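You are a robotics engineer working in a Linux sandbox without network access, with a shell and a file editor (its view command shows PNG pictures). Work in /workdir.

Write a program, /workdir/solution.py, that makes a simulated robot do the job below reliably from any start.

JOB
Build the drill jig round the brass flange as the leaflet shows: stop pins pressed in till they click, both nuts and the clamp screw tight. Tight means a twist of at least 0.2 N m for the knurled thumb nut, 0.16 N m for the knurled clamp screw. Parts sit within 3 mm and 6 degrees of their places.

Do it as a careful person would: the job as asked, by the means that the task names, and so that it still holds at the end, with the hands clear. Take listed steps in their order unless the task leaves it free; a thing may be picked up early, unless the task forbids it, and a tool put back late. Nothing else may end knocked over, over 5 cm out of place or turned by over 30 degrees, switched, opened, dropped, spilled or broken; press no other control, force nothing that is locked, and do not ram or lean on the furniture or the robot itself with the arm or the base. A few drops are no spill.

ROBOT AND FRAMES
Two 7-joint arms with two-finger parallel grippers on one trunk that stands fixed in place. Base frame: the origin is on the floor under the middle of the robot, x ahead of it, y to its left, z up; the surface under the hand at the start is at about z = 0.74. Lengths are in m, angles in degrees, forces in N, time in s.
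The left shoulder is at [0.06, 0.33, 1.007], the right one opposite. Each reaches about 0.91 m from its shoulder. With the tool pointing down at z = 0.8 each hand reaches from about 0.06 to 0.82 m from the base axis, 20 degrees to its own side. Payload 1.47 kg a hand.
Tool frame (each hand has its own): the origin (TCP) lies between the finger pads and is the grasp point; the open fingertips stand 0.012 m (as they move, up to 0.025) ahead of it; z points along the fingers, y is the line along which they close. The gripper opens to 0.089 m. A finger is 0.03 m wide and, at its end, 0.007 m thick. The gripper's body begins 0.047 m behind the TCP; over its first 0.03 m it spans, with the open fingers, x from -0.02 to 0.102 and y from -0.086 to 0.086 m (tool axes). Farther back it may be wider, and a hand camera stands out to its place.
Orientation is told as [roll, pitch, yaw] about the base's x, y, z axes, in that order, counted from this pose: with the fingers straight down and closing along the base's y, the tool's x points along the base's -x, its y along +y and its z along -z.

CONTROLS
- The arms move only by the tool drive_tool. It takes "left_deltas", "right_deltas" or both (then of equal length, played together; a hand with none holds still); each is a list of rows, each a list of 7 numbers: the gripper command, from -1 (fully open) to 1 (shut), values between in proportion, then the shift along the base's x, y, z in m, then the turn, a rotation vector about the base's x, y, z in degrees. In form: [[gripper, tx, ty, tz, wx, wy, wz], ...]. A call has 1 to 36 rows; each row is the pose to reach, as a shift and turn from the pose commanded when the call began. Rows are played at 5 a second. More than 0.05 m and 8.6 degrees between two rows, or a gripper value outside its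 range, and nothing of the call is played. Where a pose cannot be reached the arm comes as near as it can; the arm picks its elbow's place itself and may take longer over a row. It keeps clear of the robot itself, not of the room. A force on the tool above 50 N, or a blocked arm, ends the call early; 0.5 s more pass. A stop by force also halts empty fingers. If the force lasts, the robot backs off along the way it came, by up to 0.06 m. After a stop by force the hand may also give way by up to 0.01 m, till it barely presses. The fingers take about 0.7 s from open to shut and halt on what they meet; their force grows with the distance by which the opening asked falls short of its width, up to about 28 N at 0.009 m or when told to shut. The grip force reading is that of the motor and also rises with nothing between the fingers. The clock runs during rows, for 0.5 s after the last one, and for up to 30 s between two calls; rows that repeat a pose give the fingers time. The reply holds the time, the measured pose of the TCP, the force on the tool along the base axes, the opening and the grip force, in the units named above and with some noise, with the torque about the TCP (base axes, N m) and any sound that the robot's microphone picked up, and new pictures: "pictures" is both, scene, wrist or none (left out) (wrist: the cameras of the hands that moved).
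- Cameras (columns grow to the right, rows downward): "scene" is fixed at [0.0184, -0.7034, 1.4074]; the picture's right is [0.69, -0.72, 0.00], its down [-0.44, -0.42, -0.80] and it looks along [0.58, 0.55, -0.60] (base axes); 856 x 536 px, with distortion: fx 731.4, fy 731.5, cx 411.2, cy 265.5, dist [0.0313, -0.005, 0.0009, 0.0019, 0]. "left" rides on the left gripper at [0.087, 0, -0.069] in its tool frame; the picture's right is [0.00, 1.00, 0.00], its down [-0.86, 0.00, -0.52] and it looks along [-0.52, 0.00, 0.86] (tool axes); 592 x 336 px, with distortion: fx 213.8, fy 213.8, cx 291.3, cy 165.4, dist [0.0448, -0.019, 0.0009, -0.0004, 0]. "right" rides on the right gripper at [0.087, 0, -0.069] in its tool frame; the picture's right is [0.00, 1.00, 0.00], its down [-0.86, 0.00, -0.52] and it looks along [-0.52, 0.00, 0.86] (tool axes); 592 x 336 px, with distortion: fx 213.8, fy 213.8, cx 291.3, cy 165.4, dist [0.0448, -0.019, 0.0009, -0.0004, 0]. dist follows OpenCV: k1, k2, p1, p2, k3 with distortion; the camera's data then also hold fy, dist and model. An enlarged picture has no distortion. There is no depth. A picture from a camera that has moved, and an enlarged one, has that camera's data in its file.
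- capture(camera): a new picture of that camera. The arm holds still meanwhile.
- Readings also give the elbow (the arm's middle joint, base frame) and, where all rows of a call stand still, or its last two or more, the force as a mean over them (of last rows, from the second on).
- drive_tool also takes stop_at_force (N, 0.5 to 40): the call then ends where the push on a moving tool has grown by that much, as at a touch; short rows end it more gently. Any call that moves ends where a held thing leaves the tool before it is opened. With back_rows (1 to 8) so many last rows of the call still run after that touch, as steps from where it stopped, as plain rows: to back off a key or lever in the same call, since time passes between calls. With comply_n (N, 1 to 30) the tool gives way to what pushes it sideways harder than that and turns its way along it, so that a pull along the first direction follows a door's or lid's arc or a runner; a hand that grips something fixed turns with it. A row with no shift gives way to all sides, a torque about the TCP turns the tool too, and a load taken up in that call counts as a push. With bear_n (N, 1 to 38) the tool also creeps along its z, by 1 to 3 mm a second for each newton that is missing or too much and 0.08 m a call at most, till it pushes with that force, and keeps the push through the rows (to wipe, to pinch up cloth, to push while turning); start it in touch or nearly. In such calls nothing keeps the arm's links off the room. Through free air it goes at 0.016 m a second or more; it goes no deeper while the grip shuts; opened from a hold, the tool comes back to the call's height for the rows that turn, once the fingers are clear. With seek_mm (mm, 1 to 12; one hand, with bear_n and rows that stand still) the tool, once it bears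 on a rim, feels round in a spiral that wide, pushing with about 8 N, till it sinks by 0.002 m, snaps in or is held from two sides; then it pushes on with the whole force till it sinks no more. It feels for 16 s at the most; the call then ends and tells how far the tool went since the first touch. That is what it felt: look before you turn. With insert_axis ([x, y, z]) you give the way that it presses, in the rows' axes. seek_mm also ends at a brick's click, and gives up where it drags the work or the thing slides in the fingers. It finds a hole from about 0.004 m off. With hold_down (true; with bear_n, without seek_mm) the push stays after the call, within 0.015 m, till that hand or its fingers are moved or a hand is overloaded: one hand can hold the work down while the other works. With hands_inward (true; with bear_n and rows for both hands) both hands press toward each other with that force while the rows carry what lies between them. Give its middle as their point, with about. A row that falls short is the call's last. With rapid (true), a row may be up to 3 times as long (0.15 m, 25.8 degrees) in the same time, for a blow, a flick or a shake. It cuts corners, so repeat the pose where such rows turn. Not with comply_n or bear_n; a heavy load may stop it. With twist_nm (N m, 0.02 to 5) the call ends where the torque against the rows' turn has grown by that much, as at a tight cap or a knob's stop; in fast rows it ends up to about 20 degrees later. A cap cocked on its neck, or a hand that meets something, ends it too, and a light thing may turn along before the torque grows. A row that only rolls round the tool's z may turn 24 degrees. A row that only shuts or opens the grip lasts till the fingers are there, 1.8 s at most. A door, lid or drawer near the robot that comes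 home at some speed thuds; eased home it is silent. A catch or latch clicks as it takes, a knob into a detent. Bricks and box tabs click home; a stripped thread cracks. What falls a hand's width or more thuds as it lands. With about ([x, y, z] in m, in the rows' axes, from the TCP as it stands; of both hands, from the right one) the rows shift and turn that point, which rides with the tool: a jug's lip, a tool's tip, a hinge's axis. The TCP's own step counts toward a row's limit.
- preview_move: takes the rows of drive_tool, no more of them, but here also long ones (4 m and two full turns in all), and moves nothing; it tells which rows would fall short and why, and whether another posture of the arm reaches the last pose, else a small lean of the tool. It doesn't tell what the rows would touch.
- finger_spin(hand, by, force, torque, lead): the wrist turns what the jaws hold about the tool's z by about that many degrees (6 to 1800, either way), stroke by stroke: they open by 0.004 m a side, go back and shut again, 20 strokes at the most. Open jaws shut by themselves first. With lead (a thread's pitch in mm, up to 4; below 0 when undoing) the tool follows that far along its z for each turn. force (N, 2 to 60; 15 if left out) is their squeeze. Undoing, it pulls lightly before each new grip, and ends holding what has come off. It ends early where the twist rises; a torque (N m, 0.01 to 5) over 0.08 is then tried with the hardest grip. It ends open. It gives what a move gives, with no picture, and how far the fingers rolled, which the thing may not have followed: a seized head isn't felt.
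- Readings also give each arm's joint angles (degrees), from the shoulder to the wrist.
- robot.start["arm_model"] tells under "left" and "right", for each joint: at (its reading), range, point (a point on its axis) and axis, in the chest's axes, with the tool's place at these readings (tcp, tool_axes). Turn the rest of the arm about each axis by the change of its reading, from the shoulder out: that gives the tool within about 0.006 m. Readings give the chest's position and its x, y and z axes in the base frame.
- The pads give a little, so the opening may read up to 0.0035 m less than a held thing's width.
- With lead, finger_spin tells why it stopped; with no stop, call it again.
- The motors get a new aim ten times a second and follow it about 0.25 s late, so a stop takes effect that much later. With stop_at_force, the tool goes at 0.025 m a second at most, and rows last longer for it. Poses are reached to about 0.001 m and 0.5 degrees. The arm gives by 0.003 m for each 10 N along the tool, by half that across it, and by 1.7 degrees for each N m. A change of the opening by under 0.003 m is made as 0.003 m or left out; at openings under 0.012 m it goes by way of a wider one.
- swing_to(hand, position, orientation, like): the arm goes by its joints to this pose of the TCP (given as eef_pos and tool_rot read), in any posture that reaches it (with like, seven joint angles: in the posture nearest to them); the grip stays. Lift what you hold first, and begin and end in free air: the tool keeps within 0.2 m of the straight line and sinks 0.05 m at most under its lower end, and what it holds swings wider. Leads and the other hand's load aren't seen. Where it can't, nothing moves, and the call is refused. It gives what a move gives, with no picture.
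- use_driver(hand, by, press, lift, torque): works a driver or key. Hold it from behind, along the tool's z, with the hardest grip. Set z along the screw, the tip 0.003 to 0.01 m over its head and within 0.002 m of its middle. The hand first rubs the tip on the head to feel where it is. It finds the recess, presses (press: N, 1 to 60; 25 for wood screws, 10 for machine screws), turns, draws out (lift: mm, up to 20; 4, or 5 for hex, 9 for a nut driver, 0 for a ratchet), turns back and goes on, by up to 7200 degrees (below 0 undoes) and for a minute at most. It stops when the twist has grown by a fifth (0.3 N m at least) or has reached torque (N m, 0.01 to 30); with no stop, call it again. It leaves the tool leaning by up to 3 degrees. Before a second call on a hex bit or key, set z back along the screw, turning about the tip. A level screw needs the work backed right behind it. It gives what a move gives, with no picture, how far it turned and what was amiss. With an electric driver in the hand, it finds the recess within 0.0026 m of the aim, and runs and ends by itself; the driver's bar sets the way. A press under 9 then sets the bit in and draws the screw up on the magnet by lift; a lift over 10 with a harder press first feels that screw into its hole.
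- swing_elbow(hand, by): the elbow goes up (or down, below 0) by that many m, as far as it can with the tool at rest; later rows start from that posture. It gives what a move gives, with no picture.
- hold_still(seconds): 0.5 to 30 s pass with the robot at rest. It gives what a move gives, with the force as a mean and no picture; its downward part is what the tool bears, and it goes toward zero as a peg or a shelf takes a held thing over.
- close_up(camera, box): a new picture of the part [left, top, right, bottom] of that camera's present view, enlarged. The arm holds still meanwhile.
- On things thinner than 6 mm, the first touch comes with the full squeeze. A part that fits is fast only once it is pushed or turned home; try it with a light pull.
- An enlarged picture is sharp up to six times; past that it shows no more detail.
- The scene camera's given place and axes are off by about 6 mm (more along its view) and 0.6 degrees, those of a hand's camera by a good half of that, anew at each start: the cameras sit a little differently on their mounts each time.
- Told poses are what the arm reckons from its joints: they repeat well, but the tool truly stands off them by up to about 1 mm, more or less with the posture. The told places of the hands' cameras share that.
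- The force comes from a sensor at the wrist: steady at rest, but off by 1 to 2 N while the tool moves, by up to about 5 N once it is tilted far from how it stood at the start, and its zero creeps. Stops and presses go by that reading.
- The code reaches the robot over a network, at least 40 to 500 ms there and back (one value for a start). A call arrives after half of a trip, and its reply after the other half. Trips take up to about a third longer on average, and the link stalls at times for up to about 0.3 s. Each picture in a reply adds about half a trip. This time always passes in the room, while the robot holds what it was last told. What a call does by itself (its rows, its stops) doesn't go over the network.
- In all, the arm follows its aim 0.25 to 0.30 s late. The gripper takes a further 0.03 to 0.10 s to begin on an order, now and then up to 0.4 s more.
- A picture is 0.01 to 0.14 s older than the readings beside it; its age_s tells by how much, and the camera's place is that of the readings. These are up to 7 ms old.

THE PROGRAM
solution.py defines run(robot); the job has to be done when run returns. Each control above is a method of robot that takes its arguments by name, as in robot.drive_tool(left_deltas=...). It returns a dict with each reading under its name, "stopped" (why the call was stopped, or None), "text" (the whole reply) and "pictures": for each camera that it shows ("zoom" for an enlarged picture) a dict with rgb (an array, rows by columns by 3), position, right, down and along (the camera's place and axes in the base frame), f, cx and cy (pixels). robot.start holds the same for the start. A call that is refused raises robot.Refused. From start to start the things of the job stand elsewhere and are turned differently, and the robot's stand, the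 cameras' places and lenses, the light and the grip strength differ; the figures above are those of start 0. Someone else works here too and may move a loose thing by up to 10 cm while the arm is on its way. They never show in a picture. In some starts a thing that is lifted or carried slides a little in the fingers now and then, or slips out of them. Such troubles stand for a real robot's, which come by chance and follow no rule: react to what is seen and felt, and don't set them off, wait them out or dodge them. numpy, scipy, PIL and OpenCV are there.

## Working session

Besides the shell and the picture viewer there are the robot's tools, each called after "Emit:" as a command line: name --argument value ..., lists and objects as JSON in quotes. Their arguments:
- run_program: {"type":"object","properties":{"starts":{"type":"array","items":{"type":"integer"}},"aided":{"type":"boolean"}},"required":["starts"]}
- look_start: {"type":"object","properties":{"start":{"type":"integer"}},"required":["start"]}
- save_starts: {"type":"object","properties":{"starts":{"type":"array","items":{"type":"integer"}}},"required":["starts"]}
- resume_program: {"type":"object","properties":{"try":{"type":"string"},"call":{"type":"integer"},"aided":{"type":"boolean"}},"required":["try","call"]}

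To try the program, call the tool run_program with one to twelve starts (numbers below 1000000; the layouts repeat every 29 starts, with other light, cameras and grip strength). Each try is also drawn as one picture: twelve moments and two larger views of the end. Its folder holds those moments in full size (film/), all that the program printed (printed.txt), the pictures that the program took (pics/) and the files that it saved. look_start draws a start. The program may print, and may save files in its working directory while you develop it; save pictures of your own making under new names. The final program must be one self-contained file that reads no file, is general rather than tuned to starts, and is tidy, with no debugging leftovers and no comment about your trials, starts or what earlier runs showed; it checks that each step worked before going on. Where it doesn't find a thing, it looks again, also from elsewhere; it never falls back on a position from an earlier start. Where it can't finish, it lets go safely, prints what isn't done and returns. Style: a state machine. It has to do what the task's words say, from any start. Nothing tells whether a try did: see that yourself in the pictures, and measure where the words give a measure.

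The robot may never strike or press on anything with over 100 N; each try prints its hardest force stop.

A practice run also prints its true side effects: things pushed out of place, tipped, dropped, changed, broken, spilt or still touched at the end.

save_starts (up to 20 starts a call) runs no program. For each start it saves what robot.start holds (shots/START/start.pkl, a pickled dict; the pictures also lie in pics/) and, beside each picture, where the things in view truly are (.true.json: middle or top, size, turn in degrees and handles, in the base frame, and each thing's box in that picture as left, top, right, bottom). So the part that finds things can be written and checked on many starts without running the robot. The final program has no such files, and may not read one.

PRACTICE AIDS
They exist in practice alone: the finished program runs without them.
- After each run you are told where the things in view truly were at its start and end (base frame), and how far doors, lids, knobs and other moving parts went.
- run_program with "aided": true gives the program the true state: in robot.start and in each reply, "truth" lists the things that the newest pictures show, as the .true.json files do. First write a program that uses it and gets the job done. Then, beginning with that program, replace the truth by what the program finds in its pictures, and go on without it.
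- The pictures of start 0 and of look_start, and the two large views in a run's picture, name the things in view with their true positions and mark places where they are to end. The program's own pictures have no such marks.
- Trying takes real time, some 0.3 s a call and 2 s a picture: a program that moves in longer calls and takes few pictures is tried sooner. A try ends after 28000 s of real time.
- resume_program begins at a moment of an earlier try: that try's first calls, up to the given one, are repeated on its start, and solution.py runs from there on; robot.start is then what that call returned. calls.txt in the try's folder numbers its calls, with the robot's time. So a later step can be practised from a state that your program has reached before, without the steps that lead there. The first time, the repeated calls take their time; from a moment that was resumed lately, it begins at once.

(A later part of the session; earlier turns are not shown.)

```bash
cd /workdir && cat src/70_job.py | head -420
```

```text
# ---------------------------------------------------------------- the job

PARKED = {'left': facing_down((0.30, 0.30, 0.98), 175), 'right': facing_down((0.32, -0.45, 0.98), 165)}
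# Where the hands look over the bench from, as (x, y, yaw from the arm's bearing). The two sets take turns.
OUTLOOKS = [
    {'left': [(0.44, 0.21, -40), (0.63, 0.20, -100), (0.48, -0.16, -50)],
     'right': [(0.30, -0.48, 75), (0.62, -0.56, 130), (0.68, -0.36, 40), (0.63, -0.12, 75)]},
    {'left': [(0.67, 0.15, 35), (0.48, -0.02, 130), (0.31, -0.05, 45)],
     'right': [(0.32, -0.31, -40), (0.46, -0.43, -60), (0.68, -0.40, -40), (0.68, -0.15, -35)]},
]
# How far the arm gives for each newton that the tool pushes down with, and for each that pushes it sideways.
GIVE_DOWN, GIVE_OUT, GIVE_ACROSS = 0.6 * MM, 0.25 * MM, 0.5 * MM
SETBACKS_A_SEAT, SETBACKS_IN_ALL = 9, 45


def between_pads(load, grip):
    """A held part's pose in the tool, set square and midway between the pads."""
    closing = load.T[:3, :3] @ grip.T[:3, 1]
    T = nudged(load.T, np.concatenate([np.zeros(3), np.cross(closing, Y_AXIS)]), load.middle)
    return load.at(shifted(T, (0, -load.middle[1], 0)))


def slid_poses(arm):
    """The axes of a hand's grip (level, closing, upward), and poses to which its load may have slid."""
    axes = frame(arm.tool[:3, 1], UP)[:, [1, 2, 0]]
    slides = itertools.product((-4, 0, 4), (4, 0, -4, -8, -13), (-24, -12, 0, 12, 24))
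    return axes, [nudged(arm.held.T, [*(axes @ (aside, 0, rise) * MM), *(np.radians(degrees) * axes[:, 1])], arm.tool[:3, 3])
                  for aside, rise, degrees in slides]


class Job:
    """The state machine. Each state is a method that returns the next one."""

    def __init__(self, robot):
        self.rig, self.bench = Rig(robot), Bench()
        self.left, self.right = self.rig.left, self.rig.right
        self.todo, self.setbacks, self.all_setbacks = list(SEATS), 0, 0
        self.sighting, self.surveys, self.calibrated = None, 0, False
        self.stale, self.suspect = True, None
        self.errand = self.wanted = self.placed = self.heading = self.tare = None
        self.handled = self.secured = False

    @property
    def seat(self):
        return self.todo[0]

    @property
    def seat_pose(self):
        return self.bench.pose_of(self.seat)

    def other(self, arm):
        return self.left if arm is self.right else self.right

    def step(self, state):
        """Runs a state. Trouble leads to recovery, and to the end if that fails again and again."""
        try:
            return state()
        except Trouble as trouble:
            self.note_setback(trouble)
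            if state in (self.fetch, self.hand_over):
                self.errand.arm.failed.append(self.errand.part.T @ self.errand.grip.T)
                self.bench.doubts.append(self.errand.part.middle)
            self.stale, self.suspect = True, self.suspect if trouble.place is None else trouble.place
            return self.recover if self.setbacks < SETBACKS_A_SEAT + 4 else self.abandon

    def note_setback(self, reason):
        print(f'{self.seat.name}: {reason}')
        self.setbacks, self.all_setbacks = self.setbacks + 1, self.all_setbacks + 1

    @property
    def exhausted(self):
        return self.setbacks > SETBACKS_A_SEAT or self.all_setbacks > SETBACKS_IN_ALL

    # ------------------------------------------------------------ moves

    def expect(self, arm, stopped=None):
        """Raises if a move was cut short or the hand has lost its load."""
        if arm.has_lost_load:
            raise Trouble(f'the {arm.load.kind} has slipped from the fingers', arm.tool[:3, 3])
        if stopped:
            raise Trouble(f'the {arm.side} hand was stopped: {stopped}', arm.tool[:3, 3])

    def swing_round(self, arm, goal):
        """Lifts the hand high above the bench and swings the arm into its usual posture for a goal."""
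        here = arm.aim
        arm.slide(raised(here, max(0.0, 0.92 - here[2, 3])), 0.03)
        arm.slide(pose((min(here[0, 3], 0.5), here[1, 3], 1.0), here[:3, :3]), 0.04)
        if arm.tool[2, 3] < 0.97:
            raise Trouble(f'the {arm.side} hand would not rise')
        spots = [pose((x, goal[1, 3], 1.0), goal[:3, :3]) for x in (0.45, 0.38, 0.52, 0.3)]
        arm.swing(next((T for T in spots if arm.chain.solve(T) is not None), PARKED[arm.side]))
        self.expect(arm)

    def travel(self, arm, goal, opening=None):
        """Takes the hand to a pose, changing the arm's posture first if the way is beyond its joints."""
        arm.asked = arm.asked if opening is None else opening
        if angle(arm.aim[:3, 2], -UP) < 30:
            arm.lift_elbow()
        for swung in (False, True):
            rows = route(arm, goal, self.bench.obstacles(), max(arm.opening, arm.asked))
            if arm.can_drive(rows):
                return self.expect(arm, arm.drive(rows + [goal]))
            log('swing round', arm.side)
            if not swung:
                self.swing_round(arm, goal)
        raise Trouble(f'the {arm.side} arm would not get there')

    def park(self, arm):
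        if np.linalg.norm(arm.aim[:3, 3] - PARKED[arm.side][:3, 3]) > 0.02:
            self.travel(arm, PARKED[arm.side])

    def take(self, arm, part, grip, view, belief, blockers):
        """Goes in from the standoff, measures the part from there as well, and closes on it."""
        tool = part.T @ grip.T
        arm.asked = grip.opening
        self.expect(arm, arm.drive(between(arm.aim, backed(tool, 0.04), 0.02) + [backed(tool, 0.04)] * 2))
        stopped = arm.slide(tool, 0.005, stop_at_force=5)
        self.expect(arm, stopped if np.linalg.norm(arm.tool[:3, 3] - tool[:3, 3]) > 0.002 else None)
        if stopped:
            arm.drive([backed(arm.aim, 0.7 * MM)])
        close = arm.zoom(part.skin, 0.006)
        seen = fit(part, [view, close], FINE, belief, blockers)
        log('stereo', departure(seen.T, part.T, seen.shape), seen.score, view=close if seen.score < 0.6 else None, things=[seen])
        part = seen if seen.score > 0.75 * part.score else part
        arm.grip(SHUT)
        if not -0.004 < arm.opening - grip.width < 0.002:
            raise Trouble(f'the fingers have not closed on the {part.kind} as they should', part.middle)
        arm.load, arm.pinch = between_pads(part.at(inverse(arm.tool) @ part.T), grip), grip

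    def let_go(self, arm, play=0.007):
        arm.load = None
        arm.grip(min(FULL_OPENING, arm.opening + play))

    def lower(self, arm, tool, force):
        """Lowers the hand, slowly at first and at last, till it touches or is a little below a pose."""
        rows = between(arm.aim, raised(arm.aim, -0.006), 0.0015)
        rows += between(rows[-1], raised(tool, 0.004), 0.005) if rows[-1][2, 3] > tool[2, 3] + 0.005 else []
        rows += between(rows[-1], raised(tool, -0.003), 0.0015) if rows[-1][2, 3] > tool[2, 3] - 0.003 else []
        arm.drive(rows, stop_at_force=force, free=False)
        self.expect(arm)
        return arm.tool[2, 3] - tool[2, 3]

    def push(self, place, force, circle=0.0):
        """One step toward pushing down with a force, allowing for the arm's give, so the tool stays over its place."""
        arm = self.right
        felt, out = arm.force - self.tare, unit([*(place[:2] - arm.chain.shoulder[:2]), 0])
        more = float(np.clip(force - felt[2], -40, 7))
        astray = (arm.tool[:3, 3] - place - GIVE_ACROSS * felt) * (1, 1, 0)
        goal = shifted(arm.aim, -more * (GIVE_DOWN * UP + GIVE_OUT * out) - 0.8 * astray)
        rows = between(arm.aim, goal, 0.002)
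        if circle:
            rows += [shifted(goal, circle * turn(UP, degrees)[0]) for degrees in range(0, 400, 50)]
        arm.drive(rows + [goal], free=False)
        self.expect(arm)
        log('push', force, circle, arm.force - self.tare, arm.tool[:3, 3] - place)

    def ease_off(self, place):
        arm = self.right
        arm.drive(between(arm.aim, pose([*place[:2], arm.tool[2, 3]], arm.aim[:3, :3]), 0.004), free=False)

    def leave_in_seat(self, play=0.007):
        self.placed = self.right.held
        self.bench.loose.append(self.placed)
        self.let_go(self.right, play)

    def seated_tool(self):
        """The pose of the right tool that puts its load in the seat, turned like the heading."""
        seat, load = self.seat_pose, self.right.load
        if load.shape.round:
            seat = pose(seat[:3, 3], frame(seat[:3, 2], self.heading @ load.T[:3, 0]))
        elif (self.heading @ load.T[:3, 0]) @ seat[:3, 0] < 0:
            seat = seat @ flat_pose((0, 0, 0), 180)
        return seat @ inverse(load.T)

    def choose_heading(self):
        """Turns the hand so that it has room at the seat and, for a thread, a long stroke ahead of it."""
        arm, choices = self.right, []
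        for yaw in range(0, 360, 15):
            self.heading = facing_down((0, 0, 0), yaw_of(self.bench.base.T) + yaw)[:3, :3]
            tool = self.seated_tool()
            cost = strain(arm, tool)
            if cost is not None:
                hand = hand_at(raised(tool, 0.003), min(FULL_OPENING, arm.pinch.width + 0.007))
                room = gap(hand.skin, self.bench.obstacles(), 0.004) / MM
                cost = (arm.chain.solve(tool)[6] + 160) / 100 if self.seat.kind in TIGHT else cost
                choices += [(cost - room, yaw, self.heading)] if room > -1 else []
        if not choices:
            raise Trouble(f'the {arm.load.kind} cannot be fitted as it is held', self.seat_pose[:3, 3])
        self.heading = min(choices, key=lambda choice: choice[:2])[2]

    def look_at_load(self, arm, view):
        """Measures how the load sits in the hand. Tells whether it was seen."""
        held, (axes, guesses) = arm.held, slid_poses(arm)
        seen = best_fit(held, [view], leeway((0.3, 0.15, 2.5), (0.3, 3, 0.3), axes),
                        guesses, leeway((2, 0.15, 3), (0.5, 6, 0.5), axes))
        log('load', held.kind, departure(seen.T, held.T, held.shape), seen.score, view=view, things=[seen])
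        if seen.score > 0.45:
            arm.load = between_pads(seen.at(inverse(arm.tool) @ seen.T), arm.pinch)
        return seen.score > 0.45

    def call_of(self, part):
        """The state that a part at the seat calls for; None if it is not in the seat."""
        aside, height, degrees = self.bench.offset(part, self.seat)
        if not self.handled or part.score < 0.35 or aside > 2.5 * MM or degrees > 4.5 or height < -3 * MM:
            return None
        if height < 3.5 * MM if self.secured else height < 1.7 * MM and part.kind not in ('pin', *TIGHT):
            return self.accept
        if part.kind in TIGHT:
            return self.tighten if height < self.seat.entry + 1.5 * MM else None
        return self.press if part.kind in PUSH_FITS and height < self.seat.entry - 2 * MM else None

    # ------------------------------------------------------------ states: finding things

    def prepare(self):
        for arm in (self.left, self.right):
            arm.swing(PARKED[arm.side])
        return self.survey

    def survey(self):
        """Looks over the whole bench, and more closely at a place where something went amiss."""
        views, outlooks = [], OUTLOOKS[self.surveys % len(OUTLOOKS)]
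        self.surveys += 1
        for arm in (self.left, self.right):
            stands = [facing_down((x, y, 1.05), arm.chain.bearing((x, y)) + yaw) for x, y, yaw in outlooks[arm.side]]
            if self.calibrated and self.suspect is not None and (self.suspect[1] > 0.02) == (arm is self.left):
                stands += stands_near(arm, self.suspect, 0.03)[::int(np.sign(outlooks[arm.side][-1][2]))]
            self.park(self.other(arm))
            for stand in stands:
                self.travel(arm, stand, FULL_OPENING)
                views.append(arm.overview())
        self.sighting = Sighting(views)
        self.bench.locate_base(self.sighting)
        return self.take_stock if self.calibrated else self.calibrate

    def calibrate(self):
        """Finds how both cameras sit on their mounts, from views of the base."""
        base = self.bench.base
        around = [facing_down((*base.middle[:2], 0.885), self.right.chain.bearing(base.middle) + yaw)
                  for yaw in (60, 140, 220, 300)]
        for arm, stands in ((self.right, around), (self.left, stands_near(self.left, base.middle, 0.12))):
            self.park(self.other(arm))
            views = []
            for stand in stands:
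                self.travel(arm, stand)
                views.append(arm.zoom(base.skin, 0.012))
            far = [view for view in self.sighting.views if view.side == arm.side and view.sees(base)]
            base = calibrate(base, views, (6, 5, 4, 3, 2, 1.5, 1, 0.7), arm is self.right)
            base = calibrate(base, views + far, (4, 3, 2, 1.5, 1, 0.7), arm is self.right)
            scores = [fit(base, [view], FINE, leeway(0.5, 0.2)).score for view in views]
            log('calibrated', arm.side, departure(self.rig.corrections[arm.side], np.eye(4), SHAPES['washer']), np.round(scores, 2), view=views[-1], things=[base])
            if min(scores) < 0.35:
                self.rig.corrections.update(left=np.eye(4), right=np.eye(4))
                raise Trouble('the views of the base do not agree')
        self.bench.base, self.calibrated = base, True
        return self.take_stock

    def take_stock(self):
        self.bench.locate_parts(self.sighting, self.todo, self.handled)
        self.sighting, self.stale, self.suspect = None, False, None
        return self.choose

    def choose(self):
        """Picks the part for the next seat and the way to bring it on."""
        if not self.todo or self.exhausted:
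            return self.finish
        if self.stale:
            return self.survey
        parts = [part for part in self.bench.loose if part.kind == self.seat.kind]
        self.placed = next((part for part in parts if self.call_of(part)), None)
        if self.placed:
            return self.revisit
        self.errand, self.wanted = best_errand(self.rig, parts, self.bench)
        if self.errand:
            log('relay' if self.errand.spot is not None else 'give' if self.errand.taking else 'direct', self.errand.arm.side, round(self.errand.cost, 1), self.wanted.middle, round(angle(self.errand.part.axis, UP)), 'tilt', round(angle((self.errand.part.T @ self.errand.grip.T)[:3, 2], -UP)), self.errand.grip.width)
            return self.fetch
        self.bench.doubts += [part.middle for part in parts]
        raise Trouble(f'no {self.seat.kind} is to be had', parts[0].middle if parts else None)

    # ------------------------------------------------------------ states: carrying

    def fetch(self):
        """Goes to the part, makes sure of its place, takes it and lifts it."""
        arm, part, grip = self.errand.arm, self.errand.part, self.errand.grip
        others, standoff = self.bench.obstacles(self.wanted), backed(part.T @ grip.T, STANDOFF)
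        wide = min(FULL_OPENING, grip.width + 0.04)
        self.park(self.other(arm))
        self.travel(arm, standoff, wide if gap(hand_at(standoff, wide).skin, others, 0.004) > 0.003 else grip.opening)
        view = arm.zoom(part.skin, 0.012)
        at_rest = turn_between(part.T, resting(part, (0, 0), TABLE, 0).T) < 0.5
        belief = leeway((4, 4, 0.4), (0.7, 0.7, 8)) if at_rest else leeway((3, 3, 1), (3, 3, 5))
        guesses = [shifted(part.T, (x * MM, y * MM, 0)) for x, y in itertools.product((-8, -4, 0, 4, 8), repeat=2)]
        seen = best_fit(part, [view], belief, guesses, belief, others)
        log('part', at_rest, departure(seen.T, part.T, seen.shape), seen.score, view=view, things=[seen])
        doubted = any(np.linalg.norm(part.middle - spot) < 0.015 for spot in self.bench.doubts)
        if seen.score < (0.38 if doubted else 0.5):
            raise Trouble(f'the {part.kind} is not where it was', part.middle)
        self.wanted = self.bench.replace(self.wanted, seen)
        if np.linalg.norm(seen.middle - part.middle) > 0.003 and not trial(arm, seen, grip, others):
            self.note_setback(f'the {part.kind} needs another grip')
            return self.choose
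        self.take(arm, seen, grip, view, belief, others)
        self.bench.loose.remove(seen)
        self.handled = True
        self.expect(arm, arm.slide(raised(arm.aim, 0.025), 0.005, stop_at_force=14))
        return self.set_down if self.errand.spot is not None else self.hand_over if self.errand.taking else self.bring

    def set_down(self):
        """Puts a load on a free spot of the table."""
        arm, spot = self.errand.arm, self.errand.spot
        self.travel(arm, raised(spot @ inverse(arm.load.T), 0.045))
        self.look_at_load(arm, arm.zoom(arm.held.skin, 0.012))
        tool = spot @ inverse(arm.load.T)
        if turn_between(arm.aim, tool) > 2 and gap(hand_at(tool, arm.opening).skin, [], 0.001) < 0:
            tool = raised(arm.aim, TABLE - arm.held.skin[:, 2].min())
        self.expect(arm, arm.slide(raised(tool, 0.035)))
        if all(self.lower(arm, tool, force) > 0.007 for force in (2.5, 4)):
            raise Trouble('something is in the way on the table', spot[:3, 3])
        self.bench.loose.append(resting(arm.held, arm.held.middle[:2], TABLE, 0))
        self.let_go(arm, 0.012)
        self.setbacks += 1
        self.expect(arm, arm.slide(backed(arm.aim, 0.04)))
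        return self.choose

    def hand_over(self):
        """Passes the part from the left hand to the right one, which takes it from its top."""
        giver, taker, grip = self.left, self.right, self.errand.taking
        self.travel(giver, self.errand.meeting @ inverse(giver.load.T))
        self.travel(taker, backed(giver.held.T @ grip.T, STANDOFF), min(FULL_OPENING, grip.width + 0.03))
        self.expect(giver)
        view = taker.zoom(giver.held.skin, 0.014)
        seen = best_fit(giver.held, [view], leeway(2, 3), slid_poses(giver)[1], leeway(2, 6), [giver.hand])
        log('given', departure(seen.T, giver.held.T, seen.shape), seen.score, view=view, things=[seen])
        if seen.score < 0.45:
            raise Trouble(f'the {seen.kind} does not sit in the left hand as it should')
        self.take(taker, seen, grip, view, leeway(2, 2), [giver.hand])
        self.let_go(giver, 0.012)
        self.expect(giver, giver.slide(backed(giver.aim, 0.07)))
        self.park(giver)
        self.expect(taker)
        return self.bring

    def bring(self):
        """Lines the part up over its seat: first from above the studs, then close to it till nothing changes."""
        arm = self.right
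        self.choose_heading()
        tool = self.seated_tool()
        self.travel(arm, raised(tool, max(self.seat.entry + 0.025, TABLE + 0.09 - self.seat_pose[2, 3])))
        for _ in range(4):
            before, held = arm.load.T, arm.held
            views = [arm.zoom(np.vstack([held.skin, self.seat_pose[:3, 3] + self.seat.entry * UP]), 0.01)]
            if not self.look_at_load(arm, views[0]):
                raise Trouble(f'the {held.kind} does not sit in the hand as it should')
            self.bench.measure_jig(views + [arm.zoom(self.bench.base.skin)], self.seat, [arm.held])
            if turn_between(before, arm.load.T) > 7:
                return self.try_again(f'the {held.kind} has turned in the fingers')
            tool = raised(self.seated_tool(), self.seat.entry + 0.006)
            if np.linalg.norm(tool[:3, 3] - arm.aim[:3, 3]) < 0.002 and turn_between(arm.aim, tool) < 2.5:
                break
            over = raised(tool, max(0.0, arm.aim[2, 3] - tool[2, 3]))
            self.expect(arm, arm.drive(between(arm.aim, over, 0.008) + between(over, tool, 0.012) + [tool]))
        return self.insert

    def try_again(self, reason):
        """Lifts the part clear for another go at its seat; every third setback has it put down and taken anew."""
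        if self.setbacks % 3 == 2:
            raise Trouble(reason, self.seat_pose[:3, 3])
        self.note_setback(reason)
        arm = self.right
        clear = self.seat_pose[2, 3] + self.seat.entry + 0.015 - arm.held.T[2, 3]
        self.expect(arm, arm.slide(raised(arm.aim, max(clear, 0.003)), 0.005, stop_at_force=14))
        return self.bring

    # ------------------------------------------------------------ states: fitting

    def insert(self):
        """Lowers the part into its seat, feeling round where it catches and pushing where it sits tight."""
        arm, seat, tool = self.right, self.seat, self.seated_tool()
        place, engaged = tool[:3, 3], seat.entry - 0.0025
        self.expect(arm, arm.drive(between(arm.aim, raised(tool, seat.entry + 0.002), 0.002)))
        self.tare, clicks = arm.force, self.rig.clicks
        if seat.kind in TIGHT:
            return self.start_thread
        far_enough = {'pin': 0.0065, 'spigot': 0.0045, 'washer': 0.002}.get(seat.kind, 0.0012)
        for attempt in range(4):
            height = self.lower(arm, tool, 3)
            log('down', height, arm.force - self.tare, arm.tool[:3, 3] - place)
            # A bar's slot is so shallow that a touch alone doesn't tell its floor from its rim.
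            if height < far_enough and (attempt or seat.kind != 'bar'):
                break
            self.push(place, 5, circle=(0.0012 if far_enough < height < engaged else 0.0016) + 0.0004 * attempt)
            if seat.kind == 'pin' or 0.002 < height < engaged and attempt >= (1 if seat.kind in PUSH_FITS else 3):
                for force in (10, 15, 15):
                    if arm.tool[2, 3] - place[2] > far_enough - MM:
                        self.push(place, force)
            self.ease_off(place if arm.tool[2, 3] - place[2] > height - 0.001 else arm.tool[:3, 3])
            if arm.tool[2, 3] - place[2] < far_enough:
                break
        if arm.tool[2, 3] - place[2] > (engaged if seat.kind in PUSH_FITS else 0.0026):
            return self.try_again(f'the {seat.kind} would not go in')
        self.secured = seat.kind == 'pin' and self.rig.clicks > clicks
        self.leave_in_seat()
        return self.check

    def press(self):
        """Presses the part home with the shut fingertips."""
        arm, clicks = self.right, self.rig.clicks
        top = self.seat_pose[:3, 3] + self.placed.shape.high[2] * UP
        tool = pose(top + fingertip(0) * UP, frame(-UP, arm.aim[:3, 0]))
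        place, height = tool[:3, 3], max(0.0, self.bench.offset(self.placed, self.seat)[1])
        arm.grip(SHUT)
        self.expect(arm, arm.drive(between(arm.aim, raised(tool, height + 0.007), 0.015) + [raised(tool, height + 0.005)]))
        self.tare = arm.force
        arm.slide(raised(tool, -0.002), 0.0015, stop_at_force=2.5, free=False)
        for step in range(9):
            if self.rig.clicks > clicks or arm.tool[2, 3] - place[2] < (-0.003 if self.seat.kind == 'pin' else 0.0005):
                break
            self.push(place, 42, circle=0.0006 * (step > 6))
        height, force = arm.tool[2, 3] - place[2], (arm.force - self.tare)[2]
        self.secured = self.rig.clicks > clicks or (abs(height) < 0.0012 and force > 30)
```

```bash
cd /workdir && sed -n 420,560p src/70_job.py; cat src/60_bench.py
```

```text
        self.secured = self.rig.clicks > clicks or (abs(height) < 0.0012 and force > 30)
        self.ease_off(place)
        self.placed = self.bench.replace(self.placed, self.placed.at(raised(self.seat_pose, max(height, 0.0))))
        self.setbacks += 1
        return self.check

    def start_thread(self):
        """Sets a nut or the screw on its thread, turns it on under a light push and tries it with a pull."""
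        arm, tool = self.right, self.seated_tool()
        arm.drive(between(arm.aim, tool, 0.001), stop_at_force=2.5, free=False)
        log('touch', arm.tool[:3, 3] - tool[:3, 3], arm.force - self.tare)
        for attempt in range(3):
            self.push(tool[:3, 3], 3, circle=0.0008 + 0.0007 * attempt)
            if arm.tool[2, 3] - tool[2, 3] < min(0.0085, self.seat.entry - 0.0006):
                break
        if arm.tool[2, 3] - tool[2, 3] > 0.01:
            return self.try_again(f'the {self.seat.kind} has not met its thread')
        axis, start = arm.held.middle, arm.aim
        rows = [nudged(start, [0, 0, -PITCH * MM * degrees / 360, 0, 0, -np.radians(degrees)], axis)
                for degrees in np.arange(0, max(155 - arm.joints[6], 1), 8.4)]
        self.expect(arm, arm.drive(rows, free=False))
        log('turned', arm.joints[6], arm.tool[:3, 3] - tool[:3, 3], arm.force - self.tare, arm.read('moment'))
        here = arm.aim
        if not arm.slide(raised(here, 0.008), 0.001, stop_at_force=5, free=False):
            return self.try_again(f'the {self.seat.kind} has not caught its thread')
        self.expect(arm)
        arm.slide(raised(here, 0.001), 0.002, free=False)
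        self.leave_in_seat(0.008)
        return self.tighten

    def tighten(self):
        """Spins a nut or the screw down with the fingers till the twist rises to its torque."""
        arm, grip = self.right, fitting_grips(self.seat.kind)[0]
        self.bench.measure_jig([arm.zoom(self.bench.base.skin)], self.seat, [self.placed])
        tool = pose([*self.seat_pose[:2, 3], self.placed.T[2, 3] + grip.T[2, 3]], frame(-UP, arm.aim[:3, 0]))
        arm.asked = grip.width + 0.008
        self.expect(arm, arm.drive(between(arm.aim, tool, 0.005) + [tool], stop_at_force=6))
        self.setbacks += 1
        for _ in range(4):
            reply = self.rig.call('finger_spin', hand='right', by=1800, lead=PITCH, torque=TIGHT[self.seat.kind])
            arm.forget_aim()
            arm.asked, height = arm.opening, arm.tool[2, 3] - grip.T[2, 3] - self.seat_pose[2, 3]
            log('spun', reply['fingers rolled'], reply['stopped'], height)
            if reply['stopped'] or height < -0.002:
                break
        self.secured = 'torque asked for' in (reply['stopped'] or '')
        self.placed = self.bench.replace(self.placed, self.placed.at(raised(self.seat_pose, max(height, 0.0))))
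        return self.check

    def revisit(self):
        """Brings the hand over a part that has been found in its seat."""
        errand = direct_errand(self.rig, self.placed, self.bench.obstacles(self.placed))
        if not errand:
            return self.accept if self.call_of(self.placed) == self.accept else self.finish
        self.park(self.left)
        self.travel(self.right, backed(errand.part.T @ errand.grip.T, STANDOFF), errand.grip.opening)
        self.placed = self.bench.replace(self.placed, errand.part)
        return self.check

    def check(self):
        """Looks whether the part sits in its seat, from a second side if that isn't plain."""
        arm, views = self.right, []
        seat = pose(self.seat_pose[:3, 3], frame(UP, self.placed.T[:3, 0]))
        expected = self.placed.at(raised(seat, max(0.0, self.placed.T[2, 3] - seat[2, 3])))
        guesses = [raised(seat, lift) for lift in np.arange(0, self.seat.entry + MM, 3 * MM)]
        clear = raised(arm.aim, 0.02)
        stand = raised(clear, max(0.0, max(expected.skin[:, 2].max() + 0.065, TABLE + 0.105) - clear[2, 3]))
        self.expect(arm, arm.drive(between(arm.aim, clear, 0.007) + between(clear, stand, 0.02)))
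        arm.asked = FULL_OPENING
        for yaw in (0, 80 * np.sign(arm.joints[6])):
            stand = pose(stand[:3, 3], turn(UP, yaw) @ stand[:3, :3])
            self.expect(arm, arm.drive(between(arm.aim, stand, 0.02) + [stand]))
            views.append(arm.zoom(expected.skin, 0.02))
            belief = leeway((0.5, 0.5, 2), (1, 1, 3)) if len(views) == 1 else leeway(2, 3)
            if len(views) > 1:
                self.bench.measure_jig([arm.zoom(self.bench.base.skin)], self.seat, [expected])
            seen = best_fit(expected, views, belief, guesses, belief, self.bench.jig)
            state, (aside, height, _) = self.call_of(seen), self.bench.offset(seen, self.seat)
            log('seated', np.array(self.bench.offset(seen, self.seat)) * (1000, 1000, 1), seen.score, self.secured, view=views[-1], things=[seen])
            home = state == self.accept and (self.secured or max(aside, abs(height)) < 1.2 * MM)
            if seen.score > 0.5 and (home or state in (self.press, self.tighten) and not self.secured):
                break
        self.placed = self.bench.replace(self.placed, seen)
        if state == self.accept or state and not self.exhausted:
            return state
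        if seen.score < 0.6 or self.setbacks % 2:
            raise Trouble(f'the {seen.kind} is not to be seen in its seat', seen.middle)
        self.note_setback(f'the {seen.kind} is not in its seat')
        return self.choose

    def accept(self):
        self.bench.mount(self.placed, self.todo.pop(0))
        self.setbacks, self.handled, self.secured = 0, False, False
        return self.choose

    # ------------------------------------------------------------ states: setbacks and the end

    def recover(self):
        """Frees both hands. A load is put aside, so that the bench can be looked over anew."""
        for arm in (self.right, self.left):
            if arm.has_lost_load or (arm is self.left and self.right.load):
                arm.load = None
        for arm in sorted((self.left, self.right), key=lambda arm: arm.load is not None):
            low = arm.tool[2, 3] < 0.95
            if low and (not arm.load or arm.slide(raised(arm.aim, 0.02), 0.004, stop_at_force=14)):
                self.let_go(arm, 0.01)
                arm.slide(backed(arm.aim, 0.05), 0.01)
            if arm.load:
                self.park(self.other(arm))
                self.errand = aside_errand(arm, self.bench.obstacles(), self.setbacks)
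                return self.set_down
        return self.choose

    def abandon(self):
        """Lowers whatever is still held till it touches, and lets go of it."""
        for arm in (self.left, self.right):
            with contextlib.suppress(Trouble):
                if arm.load:
                    arm.slide(raised(arm.aim, TABLE - arm.held.skin[:, 2].min()), 0.005, stop_at_force=3)
                    self.let_go(arm, 0.012)
                    arm.slide(backed(arm.aim, 0.05))
        return self.finish

    def finish(self):
        for arm in (self.left, self.right):
            with contextlib.suppress(Trouble):
                self.park(arm)
        print('Not done: ' + ', '.join(seat.name for seat in self.todo) if self.todo else 'The jig is built.')
        return None


def run(robot):
    job = Job(robot)
    state = job.prepare
    while state:
        state = job.step(state)

# ---------------------------------------------------------------- the jig and the bench

class Seat:
    """A part's place: on which fitted thing, where on it in mm, and how far above it the part first engages."""

    def __init__(self, name, kind, on, at, entry):
        self.name, self.kind, self.on = name, kind, on
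        self.T, self.entry = pose(np.array(at) * MM), entry * MM


SEATS = [
    *(Seat(f'rest bar {k + 1}', 'bar', 'base', (0, y, 14), 4) for k, y in enumerate((19.55, -19.55))),
    Seat('spigot', 'spigot', 'base', (0, 0, 8), 10),
    *(Seat(f'stop pin {k + 1}', 'pin', 'base', (x, 34.9, 8), 10) for k, x in enumerate((20, -20))),
    Seat('flange', 'flange', 'base', (0, 0, 30), 16),
    Seat('clamp pad', 'pad', 'flange', (0, 0, 11), 5),
    *(Seat(f'pillar {k + 1}', 'pillar', 'base', (x, 0, 18), 62) for k, x in enumerate((66, -66))),
    Seat('bush plate', 'plate', 'base', (0, 0, 58), 22),
    *(Seat(f'washer {k + 1}', 'washer', 'base', (x, 0, 68), 12) for k, x in enumerate((66, -66))),
    *(Seat(f'thumb nut {k + 1}', 'nut', 'base', (x, 0, 72), 8) for k, x in enumerate((66, -66))),
    *(Seat(f'drill bush {k + 1}', 'bush', 'bush plate', (x, y, -8), 18)
      for k, (x, y) in enumerate(itertools.product((26, -26), (13, -13)))),
    Seat('clamp screw', 'screw', 'bush plate', (0, 0, -3), 13),
]
PITCH, TIGHT = 1.25, {'nut': 0.3, 'screw': 0.25}
PUSH_FITS = {'pin', 'spigot', 'bush'}


class Bench:
    """What is known to be where. Fitted parts are placed in the frame of the base, and so follow it."""

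    def __init__(self):
        self.base, self.fitted, self.fixtures, self.loose, self.doubts = None, {}, [], [], []

    def mounted(self, base):
        return [part.at(base.T @ part.T) for part in self.fitted.values()]

    @property
    def jig(self):
        return [self.base, *self.mounted(self.base)] if self.base else []

    def obstacles(self, but=None):
        return self.jig + self.fixtures + [part for part in self.loose if part is not but]

    def pose_of(self, seat):
        return self.base.T @ (seat.T if seat.on == 'base' else self.fitted[seat.on].T @ seat.T)

    def offset(self, part, seat):
        """How far a part is from a seat: to the side, upward, and in degrees."""
        seated = part.at(self.pose_of(seat))
        shift, tilt = part.middle - seated.middle, angle(part.axis, UP)
        tilt = min(tilt, 180 - tilt) if part.kind in REVERSIBLE else tilt
        twist = 0 if part.shape.round else abs(wrapped(yaw_of(part.T) - yaw_of(seated.T), 180))
        return np.hypot(*shift[:2]), shift[2], max(tilt, twist)

    def replace(self, part, seen):
        self.loose[self.loose.index(part)] = seen
        return seen

    def mount(self, part, seat):
        self.loose.remove(part)
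        T = pose([*part.middle[:2], self.pose_of(seat)[2, 3]], frame(UP, part.T[:3, 0]))
        self.fitted[seat.name] = part.at(inverse(self.base.T) @ T)

    def measure_jig(self, views, seat, blockers):
        """Measures the base anew, and the part that a seat is on."""
        base = fit(self.base, views, COARSE + FINE, leeway((2, 2, 0.1), (0.05, 0.05, 2)), self.jig[1:] + blockers)
        if base.score < 0.5:
            wide = fit(self.base, views, (8, 6, 4, *COARSE, *FINE), leeway((8, 8, 0.1), (0.05, 0.05, 5)), self.jig[1:] + blockers)
            base = max(base, wide, key=lambda found: found.score)
        log('base', departure(base.T, self.base.T, base.shape), base.score, view=views[-1] if base.score < 0.55 else None, things=[base])
        if base.score < 0.33:
            raise Trouble('the base is not where it was', base.middle)
        self.base = base
        if seat.on != 'base':
            holder, *others = sorted(self.mounted(base), key=lambda part: part.kind != self.fitted[seat.on].kind)
            seen = fit(holder, views, (2, *FINE), leeway((0.7, 0.7, 0.2), (0.1, 0.1, 1)), others + blockers)
            log('holder', departure(seen.T, holder.T, seen.shape), seen.score)
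            if seen.score > 0.4:
                self.fitted[seat.on] = seen.at(inverse(base.T) @ seen.T)

    def locate_base(self, sighting):
        guess = sighting.guess_base()
        if not self.fitted and guess.score > 0.85:
            self.base = sighting.flat_fit(guess)
            return
        found = [sighting.flat_fit(base, self.mounted(base)) for base in ([self.base, guess] if self.base else [])]
        base = max(found, key=lambda base: base.score, default=None)
        log('bases', [base.score for base in found])
        if base is None or base.score < 0.22:
            raise Trouble('the base is not to be seen', guess.middle)
        self.base = base

    def strays(self, kind):
        """All the ways in which a steel part can lie on the jig."""
        grid = itertools.product(range(-72, 73, 18), range(-36, 37, 18), [0]) if STUFF_OF[kind] == 'steel' else []
        for x, y, _ in (apply(self.base.T, np.array(spot) * MM) for spot in grid):
            for level in levels_under(lambda z: np.array([x, y, z]), kind, self.jig)[1:]:
                for R in stances(kind):
                    yield stood_on(Thing(kind, pose((x, y, 0) - R @ SHAPES[kind].middle, R)), level)

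    def locate_parts(self, sighting, seats, handled):
        """Finds the fixtures, and the parts for the seats. The first of these may be on the jig if it has been handled."""
        if sum(thing.kind == 'leaflet' or thing.score > 0.45 for thing in self.fixtures) < 5:
            self.fixtures = [thing for thing in self.fixtures if thing.kind == 'rest'] + sighting.find_fixtures()
        wanted, seat = [seat.kind for seat in seats], seats[0]
        seated = [Thing(seat.kind, raised(self.pose_of(seat), lift)) for lift in np.arange(0, seat.entry + MM, 4 * MM)]
        on_jig = (seated, self.strays(seat.kind)) if handled else ((), ())
        plate = sighting.find_plate(self.fixtures) if 'plate' in wanted else None
        plates = [plate] if plate and plate.score > 0.25 else []
        if plates and abs(plate.T[2, 3] - TABLE - 0.016) < MM and all(thing.kind != 'rest' for thing in self.fixtures):
            self.fixtures.append(Thing('rest', plate.T))
        wanted = [kind for kind in wanted if kind != 'plate' or not plates]
        self.loose = plates + sighting.find_parts(wanted, self.jig + self.fixtures + plates, self.loose, *on_jig, self.doubts)
        log('found', [(part.kind, part.middle.round(3).tolist(), round(angle(part.axis, UP)), round(float(part.score), 2)) for part in self.loose])
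```

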